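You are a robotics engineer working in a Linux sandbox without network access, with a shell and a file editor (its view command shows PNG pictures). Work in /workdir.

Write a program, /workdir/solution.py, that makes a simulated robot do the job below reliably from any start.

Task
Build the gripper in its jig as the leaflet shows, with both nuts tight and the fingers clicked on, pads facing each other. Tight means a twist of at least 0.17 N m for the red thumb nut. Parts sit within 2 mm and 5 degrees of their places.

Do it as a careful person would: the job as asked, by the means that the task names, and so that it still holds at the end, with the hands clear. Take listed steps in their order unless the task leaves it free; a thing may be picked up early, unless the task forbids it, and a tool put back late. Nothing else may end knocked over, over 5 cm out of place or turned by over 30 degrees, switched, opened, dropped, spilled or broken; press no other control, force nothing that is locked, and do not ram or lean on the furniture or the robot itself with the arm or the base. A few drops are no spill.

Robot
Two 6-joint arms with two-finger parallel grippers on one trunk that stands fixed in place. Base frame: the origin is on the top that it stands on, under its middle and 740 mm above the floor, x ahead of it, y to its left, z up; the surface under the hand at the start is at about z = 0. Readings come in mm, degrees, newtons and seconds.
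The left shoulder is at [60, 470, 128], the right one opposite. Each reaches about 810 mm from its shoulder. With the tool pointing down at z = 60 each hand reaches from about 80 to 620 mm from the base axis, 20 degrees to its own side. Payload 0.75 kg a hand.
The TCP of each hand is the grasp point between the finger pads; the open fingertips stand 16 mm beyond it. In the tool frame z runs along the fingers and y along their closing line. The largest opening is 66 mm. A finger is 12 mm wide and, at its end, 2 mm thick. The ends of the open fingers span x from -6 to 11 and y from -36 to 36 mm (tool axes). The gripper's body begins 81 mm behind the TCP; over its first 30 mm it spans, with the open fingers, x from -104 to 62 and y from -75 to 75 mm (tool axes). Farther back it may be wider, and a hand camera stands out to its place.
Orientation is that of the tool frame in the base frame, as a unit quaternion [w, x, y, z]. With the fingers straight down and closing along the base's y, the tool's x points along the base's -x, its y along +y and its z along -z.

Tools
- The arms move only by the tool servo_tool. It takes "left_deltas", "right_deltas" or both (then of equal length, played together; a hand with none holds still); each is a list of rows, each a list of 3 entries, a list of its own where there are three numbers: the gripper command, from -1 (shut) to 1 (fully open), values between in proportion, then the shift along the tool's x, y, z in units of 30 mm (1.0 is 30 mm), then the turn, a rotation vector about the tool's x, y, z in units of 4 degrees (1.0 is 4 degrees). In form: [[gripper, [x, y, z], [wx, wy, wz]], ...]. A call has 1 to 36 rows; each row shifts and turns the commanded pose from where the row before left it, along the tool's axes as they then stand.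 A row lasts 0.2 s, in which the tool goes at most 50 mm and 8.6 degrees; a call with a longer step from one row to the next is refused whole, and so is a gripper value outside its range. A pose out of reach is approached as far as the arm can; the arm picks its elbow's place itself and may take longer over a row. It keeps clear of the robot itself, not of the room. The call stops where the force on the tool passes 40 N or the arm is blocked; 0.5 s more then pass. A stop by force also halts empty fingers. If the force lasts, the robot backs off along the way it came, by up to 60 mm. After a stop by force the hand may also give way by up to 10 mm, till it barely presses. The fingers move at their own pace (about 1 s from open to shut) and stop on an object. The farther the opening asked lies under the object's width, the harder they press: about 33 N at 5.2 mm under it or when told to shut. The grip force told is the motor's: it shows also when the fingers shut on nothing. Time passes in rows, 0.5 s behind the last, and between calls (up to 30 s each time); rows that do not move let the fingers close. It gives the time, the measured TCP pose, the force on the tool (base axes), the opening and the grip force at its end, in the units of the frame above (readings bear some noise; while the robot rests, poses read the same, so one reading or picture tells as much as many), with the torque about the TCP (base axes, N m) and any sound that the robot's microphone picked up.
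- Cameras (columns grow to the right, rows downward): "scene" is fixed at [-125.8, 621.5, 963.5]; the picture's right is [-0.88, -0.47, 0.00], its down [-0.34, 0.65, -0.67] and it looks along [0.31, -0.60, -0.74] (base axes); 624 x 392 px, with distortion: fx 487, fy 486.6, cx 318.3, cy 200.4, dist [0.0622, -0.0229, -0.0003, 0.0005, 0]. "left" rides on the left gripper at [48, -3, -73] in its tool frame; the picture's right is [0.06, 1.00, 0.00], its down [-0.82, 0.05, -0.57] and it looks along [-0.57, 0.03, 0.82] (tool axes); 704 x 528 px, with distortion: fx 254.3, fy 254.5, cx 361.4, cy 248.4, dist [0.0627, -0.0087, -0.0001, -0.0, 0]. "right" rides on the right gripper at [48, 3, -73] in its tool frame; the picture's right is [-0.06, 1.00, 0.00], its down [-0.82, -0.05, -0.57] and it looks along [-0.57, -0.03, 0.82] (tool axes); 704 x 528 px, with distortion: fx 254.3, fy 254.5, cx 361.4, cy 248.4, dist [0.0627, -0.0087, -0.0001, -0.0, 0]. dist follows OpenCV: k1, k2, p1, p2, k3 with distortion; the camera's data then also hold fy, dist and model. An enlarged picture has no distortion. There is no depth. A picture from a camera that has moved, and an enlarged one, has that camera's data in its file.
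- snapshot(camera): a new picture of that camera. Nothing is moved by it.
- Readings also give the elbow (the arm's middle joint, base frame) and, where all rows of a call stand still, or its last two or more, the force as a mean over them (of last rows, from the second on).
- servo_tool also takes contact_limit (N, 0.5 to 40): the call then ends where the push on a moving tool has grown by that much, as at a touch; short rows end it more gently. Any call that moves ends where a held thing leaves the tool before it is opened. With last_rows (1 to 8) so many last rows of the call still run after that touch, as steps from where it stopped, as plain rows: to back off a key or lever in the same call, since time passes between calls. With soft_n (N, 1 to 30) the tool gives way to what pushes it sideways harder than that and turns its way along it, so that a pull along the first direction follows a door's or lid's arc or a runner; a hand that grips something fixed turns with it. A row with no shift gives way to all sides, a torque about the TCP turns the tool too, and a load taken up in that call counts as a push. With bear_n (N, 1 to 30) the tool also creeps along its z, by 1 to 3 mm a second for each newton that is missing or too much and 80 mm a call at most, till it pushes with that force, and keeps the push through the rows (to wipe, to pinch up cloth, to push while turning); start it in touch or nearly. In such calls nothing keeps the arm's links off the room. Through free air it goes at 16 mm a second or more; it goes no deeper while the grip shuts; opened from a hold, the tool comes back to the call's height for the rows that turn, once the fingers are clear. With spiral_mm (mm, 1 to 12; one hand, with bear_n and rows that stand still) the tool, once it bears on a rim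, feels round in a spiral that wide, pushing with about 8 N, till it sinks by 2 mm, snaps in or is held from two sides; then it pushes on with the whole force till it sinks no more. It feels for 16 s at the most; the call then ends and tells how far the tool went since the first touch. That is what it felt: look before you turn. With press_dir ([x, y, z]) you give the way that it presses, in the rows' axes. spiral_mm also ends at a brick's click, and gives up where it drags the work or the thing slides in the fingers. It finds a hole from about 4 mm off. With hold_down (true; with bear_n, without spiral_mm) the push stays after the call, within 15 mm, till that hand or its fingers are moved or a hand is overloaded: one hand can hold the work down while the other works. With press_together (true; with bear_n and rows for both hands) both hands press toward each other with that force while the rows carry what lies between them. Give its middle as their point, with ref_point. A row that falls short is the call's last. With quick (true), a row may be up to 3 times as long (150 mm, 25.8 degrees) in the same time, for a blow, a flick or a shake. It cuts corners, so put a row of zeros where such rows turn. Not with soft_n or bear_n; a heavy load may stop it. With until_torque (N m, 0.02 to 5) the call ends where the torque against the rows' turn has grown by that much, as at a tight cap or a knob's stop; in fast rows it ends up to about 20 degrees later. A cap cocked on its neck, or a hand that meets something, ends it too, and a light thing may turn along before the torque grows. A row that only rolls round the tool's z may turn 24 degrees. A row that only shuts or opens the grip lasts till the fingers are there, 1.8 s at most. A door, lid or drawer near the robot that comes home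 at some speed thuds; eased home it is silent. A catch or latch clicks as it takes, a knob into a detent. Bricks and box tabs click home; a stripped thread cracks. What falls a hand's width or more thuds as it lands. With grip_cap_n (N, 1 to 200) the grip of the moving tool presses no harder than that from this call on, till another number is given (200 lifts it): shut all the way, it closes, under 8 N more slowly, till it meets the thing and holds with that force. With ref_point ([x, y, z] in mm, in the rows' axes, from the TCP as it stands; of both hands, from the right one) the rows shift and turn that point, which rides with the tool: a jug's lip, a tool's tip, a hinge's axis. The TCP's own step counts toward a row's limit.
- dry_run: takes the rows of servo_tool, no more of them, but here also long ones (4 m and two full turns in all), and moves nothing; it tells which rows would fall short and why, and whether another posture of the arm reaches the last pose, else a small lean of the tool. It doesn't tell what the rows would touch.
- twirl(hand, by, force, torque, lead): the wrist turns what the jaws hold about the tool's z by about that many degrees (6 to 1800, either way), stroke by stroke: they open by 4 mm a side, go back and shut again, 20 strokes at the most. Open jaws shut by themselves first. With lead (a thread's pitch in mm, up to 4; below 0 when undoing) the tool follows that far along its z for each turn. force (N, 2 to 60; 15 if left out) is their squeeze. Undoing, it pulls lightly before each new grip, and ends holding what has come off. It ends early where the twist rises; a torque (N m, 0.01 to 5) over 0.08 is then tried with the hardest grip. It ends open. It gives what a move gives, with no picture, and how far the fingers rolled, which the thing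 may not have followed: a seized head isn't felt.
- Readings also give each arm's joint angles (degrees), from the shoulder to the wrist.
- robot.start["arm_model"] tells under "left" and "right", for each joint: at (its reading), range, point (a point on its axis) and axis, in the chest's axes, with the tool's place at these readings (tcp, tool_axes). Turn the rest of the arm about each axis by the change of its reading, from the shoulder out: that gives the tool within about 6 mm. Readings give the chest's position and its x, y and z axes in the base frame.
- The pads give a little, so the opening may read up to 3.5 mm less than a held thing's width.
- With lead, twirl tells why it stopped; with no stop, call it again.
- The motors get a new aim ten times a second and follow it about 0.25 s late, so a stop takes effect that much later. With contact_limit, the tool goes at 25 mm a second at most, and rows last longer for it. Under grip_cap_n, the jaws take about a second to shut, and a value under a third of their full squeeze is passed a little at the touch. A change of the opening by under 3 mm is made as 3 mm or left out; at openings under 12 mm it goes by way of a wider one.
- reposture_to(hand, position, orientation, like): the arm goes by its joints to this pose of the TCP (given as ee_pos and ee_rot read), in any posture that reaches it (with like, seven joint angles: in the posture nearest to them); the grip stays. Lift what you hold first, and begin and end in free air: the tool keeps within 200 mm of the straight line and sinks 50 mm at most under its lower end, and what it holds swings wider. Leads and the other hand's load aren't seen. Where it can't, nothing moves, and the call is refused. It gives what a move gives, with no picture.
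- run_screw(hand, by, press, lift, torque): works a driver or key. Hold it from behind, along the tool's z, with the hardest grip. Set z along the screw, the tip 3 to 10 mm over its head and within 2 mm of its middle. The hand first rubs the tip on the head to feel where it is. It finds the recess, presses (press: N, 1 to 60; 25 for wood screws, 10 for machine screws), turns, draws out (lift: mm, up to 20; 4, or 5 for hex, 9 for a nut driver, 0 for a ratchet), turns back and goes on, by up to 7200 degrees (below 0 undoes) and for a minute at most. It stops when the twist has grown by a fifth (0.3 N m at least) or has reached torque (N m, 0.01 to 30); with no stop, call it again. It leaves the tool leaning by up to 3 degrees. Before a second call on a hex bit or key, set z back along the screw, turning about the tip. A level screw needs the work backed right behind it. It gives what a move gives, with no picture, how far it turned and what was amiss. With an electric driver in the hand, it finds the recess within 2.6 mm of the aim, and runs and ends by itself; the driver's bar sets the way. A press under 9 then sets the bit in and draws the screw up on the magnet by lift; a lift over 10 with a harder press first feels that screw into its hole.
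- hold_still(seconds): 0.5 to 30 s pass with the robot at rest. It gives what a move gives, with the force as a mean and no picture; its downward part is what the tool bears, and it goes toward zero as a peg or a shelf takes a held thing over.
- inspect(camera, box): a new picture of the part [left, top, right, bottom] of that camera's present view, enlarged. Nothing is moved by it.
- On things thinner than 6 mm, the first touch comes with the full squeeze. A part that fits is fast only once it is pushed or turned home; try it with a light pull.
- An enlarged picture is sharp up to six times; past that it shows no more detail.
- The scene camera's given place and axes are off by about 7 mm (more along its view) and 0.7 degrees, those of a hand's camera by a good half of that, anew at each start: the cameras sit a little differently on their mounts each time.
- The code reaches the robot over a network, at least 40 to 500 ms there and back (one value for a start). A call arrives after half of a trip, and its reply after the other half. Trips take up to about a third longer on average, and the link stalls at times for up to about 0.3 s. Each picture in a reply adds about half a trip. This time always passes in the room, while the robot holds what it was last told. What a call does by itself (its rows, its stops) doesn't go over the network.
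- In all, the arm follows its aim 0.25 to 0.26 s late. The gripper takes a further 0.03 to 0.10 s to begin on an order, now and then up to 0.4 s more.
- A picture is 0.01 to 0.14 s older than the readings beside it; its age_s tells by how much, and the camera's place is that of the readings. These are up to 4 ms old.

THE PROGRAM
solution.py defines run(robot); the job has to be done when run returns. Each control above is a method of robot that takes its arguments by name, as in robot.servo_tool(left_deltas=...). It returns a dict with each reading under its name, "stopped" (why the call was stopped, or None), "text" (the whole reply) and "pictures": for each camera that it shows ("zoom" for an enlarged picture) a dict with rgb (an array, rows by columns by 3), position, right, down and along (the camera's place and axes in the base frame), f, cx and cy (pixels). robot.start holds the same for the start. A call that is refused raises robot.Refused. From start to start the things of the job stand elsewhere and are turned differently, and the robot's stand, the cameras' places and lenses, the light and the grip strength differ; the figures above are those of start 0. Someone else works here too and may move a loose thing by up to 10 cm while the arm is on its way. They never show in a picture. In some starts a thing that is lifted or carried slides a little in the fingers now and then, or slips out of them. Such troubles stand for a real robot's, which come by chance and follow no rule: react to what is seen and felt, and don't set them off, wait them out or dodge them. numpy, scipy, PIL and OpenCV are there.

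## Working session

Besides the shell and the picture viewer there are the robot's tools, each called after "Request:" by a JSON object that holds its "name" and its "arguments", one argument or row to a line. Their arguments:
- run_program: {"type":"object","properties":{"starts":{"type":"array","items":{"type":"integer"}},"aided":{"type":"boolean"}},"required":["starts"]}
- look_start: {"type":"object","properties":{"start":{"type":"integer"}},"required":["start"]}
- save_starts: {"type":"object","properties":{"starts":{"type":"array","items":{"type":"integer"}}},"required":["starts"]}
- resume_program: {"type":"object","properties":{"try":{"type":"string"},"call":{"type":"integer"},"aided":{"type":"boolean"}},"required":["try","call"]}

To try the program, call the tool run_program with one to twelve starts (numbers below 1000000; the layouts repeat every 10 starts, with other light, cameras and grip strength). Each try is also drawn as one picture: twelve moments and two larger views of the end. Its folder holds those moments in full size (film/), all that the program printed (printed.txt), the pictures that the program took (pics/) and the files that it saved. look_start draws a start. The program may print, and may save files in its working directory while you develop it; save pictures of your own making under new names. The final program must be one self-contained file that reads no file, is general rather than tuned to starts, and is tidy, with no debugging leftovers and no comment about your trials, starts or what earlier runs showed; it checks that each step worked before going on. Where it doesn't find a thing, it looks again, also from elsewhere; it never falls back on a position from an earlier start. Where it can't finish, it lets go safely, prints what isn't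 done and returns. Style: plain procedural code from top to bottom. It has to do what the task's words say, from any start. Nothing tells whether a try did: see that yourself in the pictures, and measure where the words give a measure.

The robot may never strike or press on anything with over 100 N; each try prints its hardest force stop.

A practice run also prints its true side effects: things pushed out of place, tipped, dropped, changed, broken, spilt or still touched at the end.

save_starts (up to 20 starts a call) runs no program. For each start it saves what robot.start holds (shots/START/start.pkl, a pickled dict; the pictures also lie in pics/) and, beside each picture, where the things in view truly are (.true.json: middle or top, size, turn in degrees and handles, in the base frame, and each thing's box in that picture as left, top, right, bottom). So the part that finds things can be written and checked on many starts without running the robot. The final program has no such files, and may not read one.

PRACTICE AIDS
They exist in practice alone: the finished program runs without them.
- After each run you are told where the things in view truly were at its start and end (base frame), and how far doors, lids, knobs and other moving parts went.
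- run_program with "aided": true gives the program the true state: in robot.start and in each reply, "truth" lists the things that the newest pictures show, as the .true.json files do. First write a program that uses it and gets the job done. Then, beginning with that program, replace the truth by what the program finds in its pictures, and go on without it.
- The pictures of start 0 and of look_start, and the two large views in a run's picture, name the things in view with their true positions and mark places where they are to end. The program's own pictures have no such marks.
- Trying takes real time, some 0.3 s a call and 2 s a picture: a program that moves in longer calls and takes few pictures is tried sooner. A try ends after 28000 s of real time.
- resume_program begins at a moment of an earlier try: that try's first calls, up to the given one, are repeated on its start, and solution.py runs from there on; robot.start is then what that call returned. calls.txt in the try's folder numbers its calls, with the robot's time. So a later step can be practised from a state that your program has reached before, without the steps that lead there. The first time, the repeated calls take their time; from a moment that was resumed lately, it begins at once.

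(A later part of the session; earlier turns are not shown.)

```bash
cd /workdir/dev/src; cat g_move.py h_plan.py
```

```text
# ---------------------------------------------------------------- moving

def read(reply):
    listen(reply)
    for arm in arms.values():
        take_readings(arm, reply)
        follow_hand(arm)
    return reply


def listen(reply):
    if 'snap' in str(reply.get('heard')):
        for arm in arms.values():
            if arm['held']:
                arm['held']['clicked'] = True


def follow_hand(arm):
    if arm['held']:
        arm['held']['T'] = tool_at(arm) @ arm['hold']


def rows_through(arm, aims):
    poses = chain(arm, np.vstack([arm['aim'], aims]))[-1]
    return [[arm['grip'], (step[:3] / 30).tolist(), (step[3:] / 4).tolist()] for step in untwist(inv(poses[:-1]) @ poses[1:])]


def between(arm, a, b, length=40, turn=7.5):
    """Joint poses from a to b, in steps no longer than this."""
    poses = chain(arm, np.linspace(a, b, 7))[-1]
    steps = gap_between(poses[:-1], poses[1:])
    n = int(6 * max(norm(steps[:, :3], axis=1).max() / length, norm(steps[:, 3:], axis=1).max() / turn)) + 1
    return np.linspace(a, b, n + 1)[1:]


def servo(arm, rows, **options):
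    try:
        return read(robot.servo_tool(**{arm['hand'] + '_deltas': rows}, **options))
    except robot.Refused as refusal:
        raise Trouble(f'a move was refused: {refusal}') from refusal


def send(arm, aims, **options):
    """Takes the motors' aim through these joint poses."""
    aims = np.vstack([between(arm, a, b, 49, 8.4) for a, b in zip([arm['aim'], *aims], aims)])
    for first in range(0, len(aims), 36):
        reply = servo(arm, rows_through(arm, aims[first:first + 36]), **options)
        arm['aim'] = arm['q'] if reply['stopped'] else aims[first:first + 36][-1]
        if reply['stopped']:
            break
    return reply


def drive(arm, goals, pressing=False):
    """Takes the joints through the goals. The aim leads each joint by its friction, and what a joint
    then misses in free air shows where the aim really was."""
    start = expected = arm['q']
    aims, way = [arm['aim']], np.zeros(6)
    for goal in goals:
        moves = np.abs(goal - expected) > .012
        way = np.where(moves, np.sign(goal - expected), way)
        expected = np.where(moves, goal, expected)
        aims.append(np.where(moves, goal + way * FRICTION, aims[-1]))
    reply = send(arm, aims[1:] + aims[-1:] * 2 + ([] if pressing else [expected]))
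    if pressing:
        return reply
    if reply['stopped']:
        raise Trouble('the arm was stopped: ' + reply['stopped'])
    miss = arm['q'] - expected
    if norm(place_of(tool_at(arm)) - place_of(tool_at(arm, expected))) > 25 or 'out of reach' in reply['text']:
        send(arm, [arm['q']])
        raise Trouble('the arm fell short')
    arm['aim'] = arm['aim'] + miss * np.abs(way) * np.interp(np.abs(expected - start), (0, 3, 20), (.25, .45, .7))
    return reply


def line(arm, T, step=20):
    """Joint poses along a straight line of the tool."""
    here = tool_at(arm)
    move = gap_between(here, T)
    n = int(max(norm(move[:3]) / step, norm(move[3:]) / 4)) + 1
    steps = twist(np.outer(np.arange(1, n + 1) / n, move))
    return joints_for(arm, nudged(here, steps)).clip(*JOINT_RANGE.T)


def lift(arm, height, step=20):
    drive(arm, line(arm, raised(tool_at(arm), height), step))


def shoulder_step(arm, q, point, height):
    """The turn of the shoulder alone that raises the point by this much."""
    return np.eye(6)[1] * height / jacobian(arm, q, point)[2, 1]


def settle(arm, T, point, above=0, within=.4):
    """Brings a point of the tool exactly to its place at T, or to where the shoulder alone can lower it there."""
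    goal = joints_for(arm, T)
    goal = goal + shoulder_step(arm, goal, point, above)
    J = jacobian(arm, goal, point)
    sideways = J - np.outer(J[:, 1], J[2] / J[2, 1])
    sideways[2] = J[2]
    J = sideways / np.array([within, within, 1.4 * within + above / 2, 2 * within, 2 * within, within])[:, None]
    choices = np.array(list(itertools.product((0, 1), repeat=6)))
    for _ in range(7):
        miss = J @ (goal - arm['q'])
        steps = np.linalg.pinv(J * choices[:, None]) @ miss * choices
        best = (((miss - steps @ J.T) ** 2).sum(1) + choices @ (.4 * (J * SCATTER) ** 2).sum(0) + .1 * choices.sum(1)).argmin()
        if norm(miss) < 1.3 or best == 0:
            break
        drive(arm, [arm['q'] + steps[best]])


def set_jaws(arm, gap):
    grip = float(np.clip(gap / 33 - 1, -1, 1))
    if grip != arm['grip']:
        arm['grip'] = grip
        servo(arm, [[grip, [0, 0, 0], [0, 0, 0]]])


def hand_points(gap):
    return np.vstack([(JAW_POINTS + [0, gap / 2, 0]) * [1, s, 1] for s in BOTH] + [PALM_POINTS])


def obstacles(*left_out):
    return [(SHAPES[part['kind']], part['T']) for part in parts if not any(part is other for other in left_out)] + FIXED


def distances(points, things):
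    """How far each point lies from the nearest of these things; 99 where none is near."""
    flat = points.reshape(-1, 3)
    gaps = np.full(len(flat), 99.)
    for m, T in things:
        corners = carry(T, m['corners'])
        near = np.flatnonzero(flat[:, 2] < corners[:, 2].max() + 45)
        near = near[((flat[near] > corners.min(0) - 45) & (flat[near] < corners.max(0) + 45)).all(1)]
        gaps[near] = np.minimum(gaps[near], depth_in(m, carry(inv(T), flat[near])))
    return gaps.reshape(points.shape[:-1])


def over_bench(points):
    """How high points lie over the bench and the unknown things on it."""
    cell = np.round((points[..., :2] - BENCH[0, 0, :2]) / CELL).astype(int).clip(0, np.array(BENCH.shape[:2]) - 1)
    return points[..., 2] - world['heights'][cell[..., 0], cell[..., 1]]


def room_for(arm, q, gap, things):
    """How far the hand and forearm keep from these things, and from the bench, at each joint pose."""
    frames = chain(arm, q)
    forearm = carry(frames[3], [(0, 0, -along) for along in range(0, 200, 25)])
    points = np.concatenate([carry(tool_at(arm, q), hand_points(gap)), forearm], -2)
    padding = np.r_[PADDING, [35] * 8]
    return (distances(points, things) - padding).min(-1), (over_bench(points) - padding).min(-1)


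def robot_allows(arm, path):
    """Whether the robot would follow this path; three rows lead up to its start."""
    make_way(arm)
    picks = np.unique(np.linspace(0, len(path) - 1, 30).round().astype(int))
    aims = np.vstack([np.linspace(arm['aim'], path[0], 5)[1:-1], path[picks]])
    text = robot.dry_run(**{arm['hand'] + '_deltas': rows_through(arm, aims)})['text']
    short = re.search(r'would fall short: row [\d, ]*?(\d+) \(', text)
    return 'every row is in reach' in text or bool(short) and int(short[1]) <= 3


def clearance(arm, q):
    """How far the hand and what it holds keep from all else, at each joint pose."""
    things = obstacles(arm['held'])
    room = np.minimum(*room_for(arm, q, arm['gap'], things))
    if arm['held']:
        points = carry(tool_at(arm, q) @ arm['hold'], SKINS[arm['held']['kind']])
        room = np.minimum(room, np.minimum(distances(points, things), over_bench(points)).min(-1))
    return room


def route_is_clear(arm, corners, margin):
    path = np.vstack([corners[:1]] + [between(arm, a, b, 12, 5) for a, b in zip(corners, corners[1:])])
    room, tools = clearance(arm, path), tool_at(arm, path)
    from_ends = [end + .15 * norm(place_of(tools) - place_of(T), axis=1) for end, T in zip(room[[0, -1]], tools[[0, -1]])]
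    return (room > np.minimum(np.minimum(*from_ends) - 3, margin)).all() and robot_allows(arm, path)


def travel(arm, T):
    """Takes the hand to T through free air: directly, over the things, or drawn in toward the shoulder."""
    make_way(arm)
    arm['fix'] = SAME
    follow_hand(arm)

    def via(pose, height, radius):
        out = place_of(pose)[:2] - arm['shoulder'][:2]
        spot = arm['shoulder'][:2] + out * min(1, radius / norm(out))
        return joints_for(arm, frame([*spot, height], pose[:3, :3])).clip(*(JOINT_RANGE + [2, -2]).T)

    here, top = tool_at(arm), max(tool_at(arm)[2, 3], T[2, 3])
    routes = [[]] + [[via(here, top + up, 999), via(T, top + up, 999)] for up in (0, 40, 80, 130)]
    routes += [[via(*end, radius) for end, radius in zip([(here, height)] * 2 + [(T, height)] * 2, (999, near, near, 999))]
               for height in (top + 20, max(top + 60, 200)) for near in (400, 300, 220)]
    for margin, route in itertools.product((16, 7), routes):
        corners = [arm['q'], *route, joints_for(arm, T)]
        if route_is_clear(arm, corners, margin):
            arm['busy'] = True
            for corner in corners[1:]:
                if np.abs(corner - arm['q']).max() > 1 or corner is corners[-1]:
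                    drive(arm, between(arm, arm['q'], corner))
            return
    raise Trouble('no clear way for the hand')


def make_way(arm):
    for other in arms.values():
        if other is not arm and other['busy']:
            park(other)


def park(arm):
    arm['busy'] = False
    travel(arm, shift(250, 390 * arm['side'], 240) @ spin('z', -25 * arm['side']) @ DOWN)
    arm['busy'] = False


# ---------------------------------------------------------------- choosing grips

HOVER = 60
LOW_POINTS = [(PAD + 5, 0, TIP), (PAD - 5, 0, TIP), (68, 0, -66), (-110, 0, -82)]
CLOSING = dict(x=spin('z', 90), y=SAME, z=spin('x', 90), notch=spin('z', 15))
# Where each kind can be gripped: along which of its axes the jaws close, the width there, the middles of the
# gripped faces, how far beyond them the fingertips may end, and a handicap.
HOLDS = dict(
    plate=[('y', 48, [(x, 0, 6) for x in (0, -18, 18, -34, 34)], (-1, 1.5, 4), 0),
           ('x', 5.8, [(-53, 0, 50), (53, 0, 50)], (6,), 8)],
    motor=[('y', 35, [(0, 0, 24), (-9, 0, 24), (9, 0, 24)], (3, 12), 0)],
    body=[('y', 48, [(x, 0, 34) for x in (0, -18, 18, -36, 36)], (2, 14), 0), ('z', 44.5, [(0, 18, 22.25)], (3,), 5)],
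    pinion=[('y', 13.4, [(0, 0, 15)], (2, 2.9), 0), ('notch', 26.4, [(0, 0, 4.2)], (1, 2.5, 4, 6), 6)],
    rack=[('y', 7, [(20, 1.5, 16)], (1, 3.5), 0), ('x', 14, [(20, 1.5, 16)], (1, 3.5), 1),
          ('y', 9.7, [(-18.8, .15, 5), (0, .15, 5)], (1, 3), 5), ('x', 14, [(20, 1.5, 17.5)], (-1, 0, 1), 6),
          ('x', 52.8, [(.6, 2, 5.5)], (-1.5, -.5, .5), 6)],
    cover=[('y', 48, [(x, 0, 4) for x in (0, -18, 18, -36, 36)], (-1, .8, 2.6), 0)],
    nut=[('y', 22, [(0, 0, 10)], (3, 7), 0), ('y', 22, [(-3, 0, 8.5), (0, 0, 8.5), (3, 0, 8.5)], (1, 3), 6)],
    finger=[('y', 18, [(-2.5, 0, 22), (-2.5, 0, 28), (-2, 0, 33)], (0, 4), 0), ('y', 32.5, [(0, 7.25, 8)], (-2, 2, 6), 1),
            ('x', 18, [(0, 16, 8), (0, 0, 8)], (2, 6), 2)])
# How far above its place a part first meets what takes it.
ENTRY = dict(plate=5.6, motor=4, body=59.5, pinion=17, rack=10.5, cover=21.5, nut=7.5, finger=11.5)
# How far the hand may lean at the place, where it has to turn or to press there.
MOST_LEAN = dict(nut=5, finger=26)


def weight_middle(kind):
    solids = SHAPES[kind]['solids']
    return np.average([solid.mean(0) for solid in solids], 0, [ConvexHull(solid).volume for solid in solids])


def same_turns(kind):
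    return spin('z', np.arange(0, 360, max(KINDS[kind][2], 30)))


@functools.cache
def rests_of(kind, steadiness=.04):
    """The ways a part can lie on the bench, the usual one first."""
    corners, centre, rests = SHAPES[kind]['corners'], weight_middle(kind), [KINDS[kind][3]]
    for plane in np.unique(ConvexHull(corners).equations.round(3), axis=0):
        turn = frame(R=Rotation.align_vectors([0, 0, -1], plane[:3])[0].as_matrix())
        feet = carry(turn, corners - centre)
        height = -feet[:, 2].min()
        feet = feet[feet[:, 2] < .4 - height, :2]
        steady = -ConvexHull(feet, qhull_options='QJ').equations[:, 2].max() / height > max(steadiness, height / 400)
        turns = spin('z', np.arange(0, 360, KINDS[kind][2] if KINDS[kind][2] > 30 else 3))
        if steady and all(((rest @ turns)[:, 2, :3] @ turn[2, :3]).max() < .98 for rest in rests):
            long = np.linalg.eigh(np.cov(carry(turn, SKINS[kind])[:, :2].T))[1][:, 1]
            rests.append(spin('z', -np.degrees(np.arctan2(long[1], long[0]))) @ turn)
    return [resting(kind, turn) for turn in rests]


@functools.cache
def grips_of(kind):
    """All grips on a part: the tool's pose in the part's frame, the width gripped and the grip's handicap."""
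    m, centre, grips = SHAPES[kind], weight_middle(kind), []
    pad = np.stack(np.meshgrid(PAD + np.arange(-4, 5, 2), [1], TIP - np.arange(.5, 20)), -1).reshape(-1, 3)
    aside = 0 if kind == 'nut' else -PAD  # a nut has to lie on the wrist's axis
    for axis, width, middles, depths, handicap in HOLDS[kind]:
        pads = np.array([pad * [1, s * (width / 2 - min(1.2, width / 8)), 1] for s in BOTH])
        for spot, depth, tilt, flip in itertools.product(middles, depths, np.arange(0, 360, 12), (0, 180)):
            tool = frame(spot) @ CLOSING[axis] @ spin('y', tilt) @ spin('z', flip) @ shift(aside, 0, depth - TIP)
            touch = (depth_in(m, carry(tool, pads)) < 0).sum(1).min()
            if touch >= 8 and (depth_in(m, carry(tool, hand_points(opening(width)))) - PADDING).min() > 2:
                lever = norm((centre - spot)[:2]) * norm(m['high'] - m['low']) / 2500
                grips.append(dict(tool=tool, width=width, cost=handicap + 40 / touch + lever))
    return grips


def opening(width):
    return min(max(width + 9, 15), 66)


def strain(arm, tools, hover, most_lean=63):
    """How awkward these tool poses are for the arm; endless where they are out of reach."""
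    lean = 180 - lean_of(tools)
    cost = np.full(lean.shape, np.inf)
    fair = (lean < most_lean) & (np.abs(tools[..., 2, 1]) < .6)
    q = np.array([joints_for(arm, raised(tools[fair], height)) for height in (0, hover)])
    spare = np.minimum(q - JOINT_RANGE[:, 0], JOINT_RANGE[:, 1] - q).min(0)
    cost[fair] = np.where(spare.min(-1) > 2, (lean[fair] / 30) ** 2 + 20 * tools[fair][:, 2, 1] ** 2 + 15 / spare.min(-1).clip(1), np.inf)
    return cost


def crowding(arm, part, pose, grip, hover, least=1.2):
    """How tight it is for the hand to come down to a part at this pose; endless where it doesn't fit."""
    q = joints_for(arm, raised(pose @ grip['tool'], hover * np.linspace(0, 1, 10) ** 2))
    things, bench = (room.min() for room in room_for(arm, q, opening(grip['width']), obstacles(part)))
    return 8 / max(things, 1) if min(things, bench) > least else np.inf


def free_spots(part):
    """Roomy places on the bench to set a part down, among them one that both arms reach."""
    room = CELL * cv2.distanceTransform(world['bare'].astype(np.uint8), cv2.DIST_L2, 5)
    for other in parts:
        if other is not part:
            room = np.minimum(room, CELL * cv2.distanceTransform((~footprint(other, 0)).astype(np.uint8), cv2.DIST_L2, 5))
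    reach = np.array([norm(BENCH[..., :2] - arm['shoulder'][:2], axis=-1) for arm in arms.values()])
    room[(reach.min(0) < 250) | (reach.min(0) > 530) | (room < norm(np.ptp(SHAPES[part['kind']]['corners'], 0)) / 2 + 8)] = 0
    spots = []
    for wanted in [reach.max(0) < 560] + [True] * 6:
        cell = np.unravel_index((room * wanted).argmax(), room.shape)
        if (room * wanted)[cell] > 0:
            spots.append(BENCH[cell])
            room[norm(BENCH - BENCH[cell], axis=2) < 90] = 0
    return np.reshape(spots, (-1, 3))


def footprint(part, rim):
    mask = np.zeros(BENCH.shape[:2], np.uint8)
    cells = (carry(part['T'], SHAPES[part['kind']]['corners']) - BENCH[0, 0])[:, 1::-1] / CELL
    cv2.fillConvexPoly(mask, cv2.convexHull(cells.round().astype(np.int32)), 1)
    return cv2.dilate(mask, np.ones((2 * rim + 1,) * 2)) > 0


def stops_for(part, rests):
    turned_rests = spin('z', np.arange(0, 360, 30))[:, None] @ np.array(rests)
    return (frame(free_spots(part))[:, None, None] @ turned_rests).reshape(-1, 4, 4)


def tipped(part, angle):
    """The part on the bench, turned by this much toward upright."""
    R = part['T'][:3, :3]
    axis = np.cross(R[:, 2], (0, 0, 1)) if R[2, 2] ** 2 < .99 else R[:, 1]
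    turn = axis / norm(axis) * min(angle, lean_of(part['T']))
    return resting(part['kind'], twist([0, 0, 0, *turn]) @ frame(R=R))


def plan(part, place=None, rest=None):
    """The first leg of the easiest way to bring a part to its place, by way of the bench where one grip won't do.
    With no place given, any roomy spot will do, to lie there in the given rest or in any. Gives the arm, the grip,
    the part's pose as that grip counts it, where to put it, and whether that is its place; or None."""
    kind, turns = part['kind'], same_turns(part['kind'])
    grips, n = grips_of(kind), len(turns)
    options = list(itertools.product(arms.values(), grips))
    handicaps = np.array([3 + grip['cost'] + 2 * grip.get(arm['hand'], 0) for arm, grip in options])
    plain = [resting(kind, SAME)] + [resting(kind, frame(R=part['T'][:3, :3]))] * int(lean_of(part['T']) > 8 and not part.get('askew'))
    for rests in (plain, plain + rests_of(kind, .2)) if rest is None else ([rest],):
        stops = stops_for(part, rests)
        poses = np.concatenate([part['T'] @ turns, (part['T'] if place is None else place) @ turns, stops])
        goals = np.arange(2 * n, len(poses)) if place is None else np.arange(n, 2 * n)
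        hovers = np.r_[[HOVER] * n, [ENTRY[kind] + 20] * n, [HOVER] * len(stops)]
        tools = poses[:, None] @ np.array([grip['tool'] for grip in grips])
        cost = np.hstack([np.vstack([strain(arm, tools[:n], HOVER - 15),
                                     strain(arm, tools[n:2 * n], ENTRY[kind] + 5, MOST_LEAN.get(kind, 63)),
                                     strain(arm, tools[2 * n:], HOVER - 15)]) for arm in arms.values()])
        cost[np.tile(carry(tools, LOW_POINTS)[..., 2].min(-1) < 1.2, 2)] = np.inf
        checks = np.zeros(cost.shape, int)
        while legs := cheapest_legs(cost, handicaps, n, goals):
            ends = [(i, g) for a, g, b in legs for i in (a, b)]
            level = min(checks[end] for end in ends)
            if level == 2:
                a, g, b = legs[0]
                return *options[g], poses[a], poses[b], b < 2 * n
            for i, g in ends:
                if checks[i, g] == level:
                    checks[i, g] += 1
                    arm, grip = options[g]
                    cost[i, g] += (crowding, self_crowding)[level](arm, part, poses[i], grip, hovers[i])


def self_crowding(arm, part, pose, grip, hover):
    """Endless where the robot won't take its hand so near to itself."""
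    q = joints_for(arm, raised(pose @ grip['tool'], np.linspace(hover, 0, 4)))
    if room_for(arm, q, 66, FIXED)[0].min() > 30:
        return 0
    return 0 if robot_allows(arm, q) else np.inf


def cheapest_legs(cost, handicaps, n, goals):
    """The cheapest chain of (from, grip, to) from one of the first n poses to one of the goals."""
    reached, history, best = np.where(np.arange(len(cost)) < n, 0, np.inf), [], (np.inf, 0, 0)
    for count in range(4):
        taken = reached[:, None] + cost
        put = taken.min(0) + handicaps + cost
        history.append((taken.argmin(0), put.argmin(1)))
        reached = put.min(1)
        best = min([best] + [(reached[goal], count + 1, goal) for goal in goals], key=lambda b: b[0])
        reached[:2 * n] = np.inf
        if reached.min() + handicaps.min() >= best[0]:
            break
    legs, end = [], best[2]
    for starts, grips in history[:best[1]][::-1]:
        legs.insert(0, (starts[grips[end]], grips[end], end))
        end = legs[0][0]
    return legs
```

```bash
cd /workdir/dev/src; cat i_survey.py j_handle.py
```

```text
# ---------------------------------------------------------------- surveying

def facing(arm, point, yaw=0):
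    """The tool pointing down, turned by yaw from where its camera is on the shoulder's side."""
    x, y = np.subtract(point[:2], arm['shoulder'][:2])
    return spin('z', np.degrees(np.arctan2(y, x)) + yaw) @ DOWN


def viewpoint(arm, point, height, yaw=0, pitch=0, sway=0):
    """The tool pose at this height from which the camera sees the point clear of the fingers."""
    turn = facing(arm, point, yaw) @ spin('y', pitch) @ spin('x', sway)
    ray, eye = turn[:3, :3] @ (-.2, 0, 1), turn[:3, :3] @ place_of(arm['mount'])
    return frame(point - eye + ray * (height + eye[2] - point[2]) / ray[2]) @ turn


def try_travel(arm, T):
    if not in_reach(arm, T) or min(room_for(arm, joints_for(arm, T), 66, obstacles(arm['held']))) < 10:
        return False
    try:
        travel(arm, T)
    except Trouble:
        return False
    return True


def hover_over(point, height, most):
    """Brings the nearer hand's camera over a point, in one way after another; gives the arm each time."""
    nearest = sorted(arms.values(), key=lambda arm: norm(arm['shoulder'] - point))
    for arm, up, pitch, yaw in itertools.product(nearest, (0, 60), (0, 20), (0, 45, -45, 90, -90)):
        if most and try_travel(arm, viewpoint(arm, point, height + up, yaw, pitch)):
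            set_jaws(arm, 66)
            most -= 1
            yield arm


def sweep(places):
    """Wide pictures of the bench from over these places."""
    for arm in arms.values():
        for x, y in places:
            if try_travel(arm, shift(x, y * arm['side'], 240) @ spin('z', -90 * arm['side']) @ DOWN):
                set_jaws(arm, 66)
                yield look(arm)


def sight_jig(view, doubt, good):
    """Measures the jig in a picture for the calibration."""
    m, T = SHAPES['jig'], world['jig']
    view.pop('jig', None)
    if doubt[0] > 3:
        starts = search(view, m, yawed(T, np.arange(-8, 9, 4)), grid(3 * doubt[0], 2.5), 2.5, view['fixed'])
        T = fit(view, m, starts[0][1], view['fixed'], doubt, (24, 16, 12, 8))[0] if starts else T
    T, quality, firm = fit_well(view, m, T, view['fixed'], doubt, tries=3)
    if quality > good:
        note_jig(view, T, firm)


def recalibrate(views, doubt, good):
    for view in views:
        sight_jig(view, doubt, good)
    calibrate(views)
    parts[0]['T'] = world['jig']


def find_jig(views):
    found = find(views, 'jig', [SAME], (20, 20, 10, 4, 4, 20))
    return found[0] if found and found[0]['score'] > .55 else None


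def calibrate_on_jig(views):
    """Calibrates both arms, roughly on the wide pictures and then on close ones from all sides."""
    world['jig'] = shift(*parts[0]['T'][:2, 3], 0) @ spin('z', untwist(parts[0]['T'])[5])
    recalibrate(views, (15, 15, 10, 4, 4, 4), .65)
    recalibrate(views, (3, 3, 3, 1, 1, 1), .65)
    map_bench(views)
    centre, close = place_of(world['jig']) + [0, 0, 8], []
    for arm in reversed(arms.values()):
        for height, yaw, pitch, sway in ((130, 0, 0, 0), (120, 0, 28, 0), (130, 75, 0, 0), (130, 75, 0, 22), (130, 150, -15, 0),
                                         (130, 0, -20, 0), (130, -75, 0, 0), (130, -75, 0, -22), (130, -150, -15, 0)):
            if try_travel(arm, viewpoint(arm, centre, height, yaw, pitch, sway)):
                set_jaws(arm, 66)
                close.append(look(arm, carry(world['jig'], SHAPES['jig']['corners']), 16))
        match_readings(arm, [view for view in views + close if view['hand'] == arm['hand']])
    for view in close:
        sight_jig(aim_view(view), (6, 6, 6, 3, 3, 3), .7)
    calibrate(views + close)
    for _ in range(2):
        recalibrate(views + close, (1.5, 1.5, 1.5, .5, .5, .5), .7)
    if any(sum('jig' in view and view['hand'] == hand for view in views + close) < 3 for hand in arms):
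        raise Trouble('the jig could not be measured')


def confirm(arm, part):
    """Takes a closer look at a doubtful match; gives the better match, or None."""
    kind = part['kind']
    view = look(arm, carry(part['T'], SHAPES[kind]['corners']), 30)
    found = match(view, kind, frame((*middle(part)[:2], 0)), resting(kind, frame(R=part['T'][:3, :3])), tries=6)
    return max((part for part in found if part['score'] > .6 and not overlaps(part)), key=lambda part: part['score'], default=None)


def seek(kind, batches, rests):
    """Looks for one more part of this kind on the bench, in one batch of pictures after another."""
    checked = []
    for batch in batches:
        found = find(batch, kind, rests)[:4]
        while found:
            part = found.pop(0)
            if part['score'] < .75:
                if sum(norm(middle(part) - place) < 15 for place in checked) >= (2 if part['score'] > .55 else 1):
                    continue
                checked.append(middle(part))
                arm = next(hover_over(middle(part), 110 if len(checked) % 2 else 140, 1), None)
                part = arm and confirm(arm, part)
                if arm and not part:
                    found = [other for other in find([look(arm)], kind, rests)[:1] if other['score'] > .5] + found
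            if part:
                return part


def seek_everywhere(kind, rests):
    return seek(kind, ([view] for view in sweep(SECOND_SWEEP + FIRST_SWEEP)), rests)


def seek_askew(kind, spot):
    """Looks near a spot for a part that has fallen on something else. A match has to hold in the next picture."""
    found = []
    for arm in hover_over(spot + [0, 0, 30], 190, 4):
        view = look(arm, spot + box(-70, 70, -70, 70, 30, 60))
        for part in found[:3]:
            again = match_askew(view, kind, part['T'])
            if min(part['score'], again['score']) > .6 and norm(middle(part) - middle(again)) < 8:
                return again
        found = find_askew(view, kind, spot)


def add_part(kind, part):
    if not part:
        raise Trouble(f'a {kind} is nowhere to be seen')
    if kind == 'cover' and part['T'][2, 2] < 0:  # it is the same either way up
        part['T'] = part['T'] @ shift(0, 0, 7.5) @ DOWN
    parts.append(part)


FIRST_SWEEP = [(220, 390), (100, 290), (150, 170), (120, 50)]
SECOND_SWEEP = [(250, 340), (250, 170), (220, 20), (20, 200)]


def survey():
    """Calibrates the arms and finds the jig, the free bench top and all the parts."""
    world.update({'heights': np.zeros(BENCH.shape[:2]), 'off bench': np.zeros(BENCH.shape[:2], bool)})
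    views = list(sweep(FIRST_SWEEP))
    jig = find_jig(views) or find_jig(views := views + list(sweep(SECOND_SWEEP)))
    if not jig:
        raise Trouble('the jig is nowhere to be seen')
    parts.append(dict(jig, fitted=True))
    calibrate_on_jig(views)
    map_bench(views)
    for kind, (count, *_) in list(KINDS.items())[1:]:
        for _ in range(count):
            add_part(kind, seek(kind, [views], rests_of(kind)[:1]) or seek_everywhere(kind, rests_of(kind)[:1]))
    for part in parts[1:]:
        world['bare'] |= footprint(part, 4) & ~world['off bench']


# ---------------------------------------------------------------- picking and placing

SLIDING = ('rack', 'finger')
# How far a fitted part may seem to be from its place: along it, across it, in height and in its lean.
SEATED = dict(plate=(1.7, 1.7, 2.5, 2), motor=(1.7, 1.7, 2.3, 3), body=(1.7, 1.7, 3.2, 2), pinion=(1.7, 1.7, 3, 4),
              rack=(9, 1.7, 2.8, 3), cover=(1.7, 1.7, 3.2, 2), nut=(2, 2, 3.5, 4), finger=(9, 2.5, 3.5, 5))


def forget(part):
    parts[:] = [other for other in parts if other is not part]
    for arm in arms.values():
        if arm['held'] is part:
            arm['held'] = None
    world['last seen'] = middle(part) * [1, 1, 0]


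def measure(arm, part, doubt, span=0):
    """Looks closely at a part that is not held; gives its pose and how well that fits."""
    m, T = SHAPES[part['kind']], part['T']
    view = look(arm, carry(T, m['corners']), 6 + span)
    others = around(view, part)
    starts = search(view, m, yawed(T, np.arange(-6, 7, 3)), grid(span, 1), 1, others) if span else []
    return fit_well(view, m, starts[0][1] if starts else T, others, doubt, prior=T)[:2]


def look_at_group(arm, members, margin):
    """A picture of parts that move as one, their model in the frame of the first, and all that may hide them."""
    base = members[0]['T']
    m = joined([(SHAPES[part['kind']], inv(base) @ part['T']) for part in members])
    view = look(arm, carry(base, m['corners']), margin)
    return view, m, base, around(view, *members)


def anchor(arm):
    """Corrects the arm's pose, so that the assembly shows in its picture where it is known to be."""
    arm['fix'] = SAME
    view, m, base, others = look_at_group(arm, [part for part in parts if part['fitted']], 8)
    T, quality, _ = fit_well(view, m, base, others, (1.2, 1.2, 1, .3, .3, .5), axes=base, tries=3, good=.75)
    if quality > .55:
        arm['fix'] = base @ inv(T)
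        follow_hand(arm)


def see_slide(arm, end):
    """Measures how far one rack has slid; tells whether the picture left no doubt."""
    view, m, base, others = look_at_group(arm, sliders(end), 14)
    m['length'] *= np.where(np.abs(m['D'][:, 0]) < .7, 1, .03)  # edges along the slide tell nothing
    results = search(view, m, base @ frame(grid(10, .5, np.eye(3)[:1])), grid(.5, .5, base[:3, 1:3].T), .5, others)
    rivals = [score for score, T in results if norm(place_of(T - results[0][1])) > 1.7]
    sure = bool(rivals) and results[0][0] > max(.25, rivals[0] / .85)
    if sure:
        T = fit(view, m, results[0][1], others, (.4, .3, .4, .1, .1, .1), (3, 2), axes=base)[0]
        note_slide(end, (inv(base) @ T)[0, 3])
    return sure


def see_racks():
    """Measures the racks from over the assembly, from several sides if need be."""
    unsure = [end for end in (0, 1) if sliders(end)]
    for arm in hover_over(place_of(world['jig']) + [0, 0, 80], 180, 4) if unsure else ():
        anchor(arm)
        unsure = [end for end in unsure if not see_slide(arm, end)]
        if not unsure:
            return


def sliders(end):
    """One of the racks and its finger, as far as they are fitted."""
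    return [part for kind in SLIDING for part in parts if part['kind'] == kind and part['fitted'] and part['end'] == end]


def note_slide(end, step):
    for part in sliders(end):
        part['T'] = part['T'] @ shift(step, 0, 0)


def slide_of(end):
    """How far a rack stands out from its place. One that is not in yet will follow the other, by the pinion."""
    racks = sliders(end) or sliders(1 - end)
    return (inv(racks[0]['place']) @ racks[0]['T'])[0, 3] if racks else 0


def seat_of(part):
    """Where the part has to go now."""
    return part['place'] @ shift(slide_of(part['end']) if part['kind'] in SLIDING else 0, 0, 0)


def see_hold(arm):
    """Measures how the part sits in the hand; gives how far it had shifted."""
    part = arm['held']
    m = SHAPES[part['kind']]
    view = look(arm, carry(part['T'], m['corners']), 5)
    before, others = part['T'], around(view, part)
    fits = [fit_well(view, m, before, others, (1.5, .6, 1.5, 1, 3, 1), axes=view['tool'], good=.8)]
    pivot = view['tool'] @ shift(PAD, 0, 10)
    for swing, turn, step, loss in ((30, 0, 1, .08), (60, 18, 2, .16)):
        if max(quality for _, quality, _ in fits) < arm['sharpness'] - loss:
            turns = spin('y', np.arange(-swing, swing + 1, 5))[:, None] @ spin('z', np.arange(-turn, turn + 1, 6))
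            starts = search(view, m, pivot @ turns.reshape(-1, 4, 4) @ inv(pivot) @ before,
                            grid(12, step, view['tool'][:3, [0, 2]].T), step, others)
            fits += [fit_well(view, m, T, others, (3, .6 * step, 3, 1.5 * step, 6, 1.5 * step), axes=view['tool'], tries=2)
                     for _, T in starts[:4]]
    T, quality, _ = max(fits, key=lambda result: result[1])
    if quality < .5:
        raise Trouble(f'the {part["kind"]} is not seen in the hand')
    arm.update(hold=inv(view['tool']) @ T, sharpness=max(quality, arm['sharpness'] - .03))
    part['T'] = T
    return norm(carry(T, m['corners']) - carry(before, m['corners']), axis=1).max()


def still_gripping(arm):
    return arm['width'] - 4.5 < arm['gap'] < arm['width'] + 2.5


def take_hold(arm, part, grip):
    """Comes down on a part and shuts the jaws on it."""
    travel(arm, raised(part['T'] @ grip['tool'], HOVER))
    set_jaws(arm, 66)
    loose = np.array([0, 0, 2, 2, 2, 0]) * part.get('askew', False)
    T, quality = measure(arm, part, loose + (8, 8, 1.5, .7, .7, 8), 10)
    if quality < .6:
        forget(part)
        raise Trouble(f'the {part["kind"]} is not where it was')
    part['T'] = T
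    if not (in_reach(arm, T @ grip['tool']) and crowding(arm, part, T, grip, HOVER) < np.inf):
        raise Trouble(f'the {part["kind"]} needs another grip')
    set_jaws(arm, opening(grip['width']) + 4)
    drive(arm, line(arm, raised(T @ grip['tool'], HOVER - 10)))
    set_jaws(arm, opening(grip['width']))
    drive(arm, line(arm, raised(T @ grip['tool'], 12), 12))
    T, quality = measure(arm, part, loose / 2 + (2, 2, 1, .5, .5, 2))
    if quality < .5:
        raise Trouble(f'the {part["kind"]} has shifted')
    part['T'] = T
    settle(arm, T @ grip['tool'], (0, 0, TIP - 5), within=.6)
    set_jaws(arm, 0)
    arm.update(held=part, sharpness=quality, width=grip['width'], hold=inv(tool_at(arm)) @ T)
    arm['hold'][1, 3] = inv(grip['tool'])[1, 3]
    if not still_gripping(arm):
        let_go(arm)
        raise Trouble(f'the jaws missed the {part["kind"]}')


def pick(arm, part, grip):
    take_hold(arm, part, grip)
    lift(arm, 8, 4)
    lift(arm, HOVER - 8)
    see_hold(arm)


def let_go(arm):
    arm['held'] = None
    set_jaws(arm, opening(arm['width']))
    lift(arm, HOVER, 12)


def foot_of(kind, pose):
    """The point of the part that lies lowest under its middle at this pose."""
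    corners = carry(pose, SHAPES[kind]['corners'])
    return carry(inv(pose), [[*(corners.min(0) + corners.max(0))[:2] / 2, corners[:, 2].min()]])[0]


def held_foot(arm, pose):
    return carry(arm['hold'], [foot_of(arm['held']['kind'], pose)])[0]


def off_from(arm, pose):
    """Where the foot of the held part is, from where it would be at this pose."""
    foot = [foot_of(arm['held']['kind'], pose)]
    return (carry(arm['held']['T'], foot) - carry(pose, foot))[0]


def lower(arm, pose, below):
    """Lowers the held part by the shoulder alone, to this pose and a little beyond."""
    steps = np.linspace(0, off_from(arm, pose)[2] + below, 4)[1:]
    drive(arm, [arm['q'] + shoulder_step(arm, arm['q'], held_foot(arm, pose), -step) for step in steps], True)


def relax(arm):
    send(arm, [arm['q']])


def present_grip(arm):
    return dict(tool=inv(arm['hold']), width=arm['width'])


def check_room(arm, pose):
    """Makes sure that the part, as it now sits in the hand, can still be put at this pose."""
    part, grip = arm['held'], present_grip(arm)
    if not (still_gripping(arm) and in_reach(arm, pose @ grip['tool']) and crowding(arm, part, pose, grip, 30, -1) < np.inf):
        raise Trouble(f'the {part["kind"]} has slid too far in the hand')


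def set_down(arm, pose):
    """Sets the held part on the bench."""
    part = arm['held']
    travel(arm, raised(pose @ inv(arm['hold']), HOVER - 15))
    with contextlib.suppress(Trouble):
        see_hold(arm)
    check_room(arm, pose)
    drive(arm, line(arm, raised(pose @ inv(arm['hold']), 8), 12))
    settle(arm, pose @ inv(arm['hold']), held_foot(arm, pose), 4, 1)
    lower(arm, pose, 2.5)
    relax(arm)
    let_go(arm)
    part.update(T=pose, askew=False)


def stir(arm, pose, radius):
    """Rubs the held part in a spiral about this pose, so that it can drop in. The shoulder presses it down
    meanwhile, and the joints with little friction move it."""
    foot = held_foot(arm, pose)
    turn = np.linspace(0, 5 * np.pi, 26)
    size = radius * np.interp(turn, turn[[0, -3, -1]], (.3, 1, 0))
    along = np.minimum(size, 1.2 if arm['held']['kind'] == 'rack' else radius)
    moves = np.c_[np.c_[along * np.cos(turn), size * np.sin(turn)] @ pose[:2, :2].T - off_from(arm, pose)[:2],
                  np.zeros((26, 3)), gap_between(arm['held']['T'], pose)[5] + .25 * size * np.sin(1.7 * turn)]
    weights = np.array([1, 1, .5, .4, .4, 2])
    J = np.vstack([weights[:, None] * jacobian(arm, arm['q'], foot), np.diag(FRICTION * [1, 99, 6, 1, 1, 1])])
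    steps = (moves * weights) @ np.linalg.pinv(J)[:, :6].T
    steps[:, 1] = 0
    drive(arm, arm['q'] + shoulder_step(arm, arm['q'], foot, -4) + steps, True)


def press_down(arm, place):
    """Lowers the part step by step, stirring it wherever it catches; tells whether it got down."""
    entry, radii = ENTRY[arm['held']['kind']], [2, 3, 4]
    goal = entry - 5
    lower(arm, place, -goal)
    while (height := off_from(arm, place)[2]) > min(entry / 2.5, 3):
        if height > goal + 3.5:
            if not radii:
                return False
            stir(arm, place, radii.pop(0))
            see_hold(arm)
            goal = height - 5.5
        else:
            goal = max(height - 7, -4)
            drive(arm, line(arm, raised(place @ inv(arm['hold']), goal), 4), True)
    return True


def standing_off(arm, place, height):
    """The tool pose that holds the part this high over the entry of its place, and well off the camera mast."""
    kind, away = arm['held']['kind'], place_of(place) * [1, 1, 0]
    pose = raised(place, ENTRY[kind] + height)
    room = distances(carry(pose, SKINS[kind]), FIXED).min()
    return frame(away / norm(away) * max(0, 10 - room)) @ pose @ inv(arm['hold'])


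def bring_over(arm, place):
    """Carries the held part to just over the entry of its place."""
    travel(arm, standing_off(arm, place, 20))
    see_hold(arm)
    anchor(arm)


def hold_at_entry(arm, place):
    """Holds the part just over the entry of its place, measuring it in the hand till it stays put."""
    entry = raised(place, ENTRY[arm['held']['kind']])
    check_room(arm, place)
    drive(arm, line(arm, standing_off(arm, place, 5), 8))
    for _ in range(4):
        settle(arm, entry @ inv(arm['hold']), held_foot(arm, entry), 4)
        if see_hold(arm) < .8:
            return


def insert(arm):
    """Lowers the held part into its place."""
    part = arm['held']
    bring_over(arm, seat_of(part))
    for _ in range(3):
        hold_at_entry(arm, seat_of(part))
        seated = press_down(arm, seat_of(part))
        relax(arm)
        if seated or part.get('clicked'):
            return
    raise Trouble(f'the {part["kind"]} does not go in')


def misfit(part):
    """How far a part is from its place: along it, across it, in height and in its lean."""
    off = inv(seat_of(part)) @ part['T']
    return np.r_[np.abs(place_of(off)), lean_of(off)]


def sits_within(arm, part, limits):
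    """Measures a part that has been let go on the assembly, from several sides if need be; tells whether it is
    this near to its place."""
    set_jaws(arm, 66)
    m, left_at, best = SHAPES[part['kind']], part['T'], .55
    for arm in itertools.chain([arm], hover_over(middle(part), 180, 2)):
        anchor(arm)
        view = look(arm, carry(left_at, m['corners']), 12)
        others = around(view, part)
        starts = [left_at] + [T for _, T in search(view, m, [seat_of(part)], grid(7, 1), 1, others)]
        T, quality, _ = max((fit_well(view, m, T, others, (1.5, 1.5, 1.5, 1.5, 1.5, 2)) for T in starts), key=lambda result: result[1])
        if quality > max(.55, best - .08):
            part['T'], best = T, max(best, quality)
            if (misfit(part) < limits).all():
                return True
    if best == .55:
        forget(part)
    return False


def check_seat(arm, part):
    """A part that has been let go counts as fitted if it is seen to sit in its place."""
    if not sits_within(arm, part, SEATED[part['kind']]):
        raise Trouble(f'the {part["kind"]} does not sit right')
    slide = (inv(seat_of(part)) @ part['T'])[0, 3]
    part.update(T=seat_of(part), fitted=True)
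    if part['kind'] in SLIDING:
        note_slide(part['end'], slide)
    if part['kind'] == 'rack' and part['end'] == 1:
        see_racks()
        if abs(slide_of(0) - slide_of(1)) > 3.1:
            part['fitted'] = False
            raise Trouble('the racks are a tooth apart')
```

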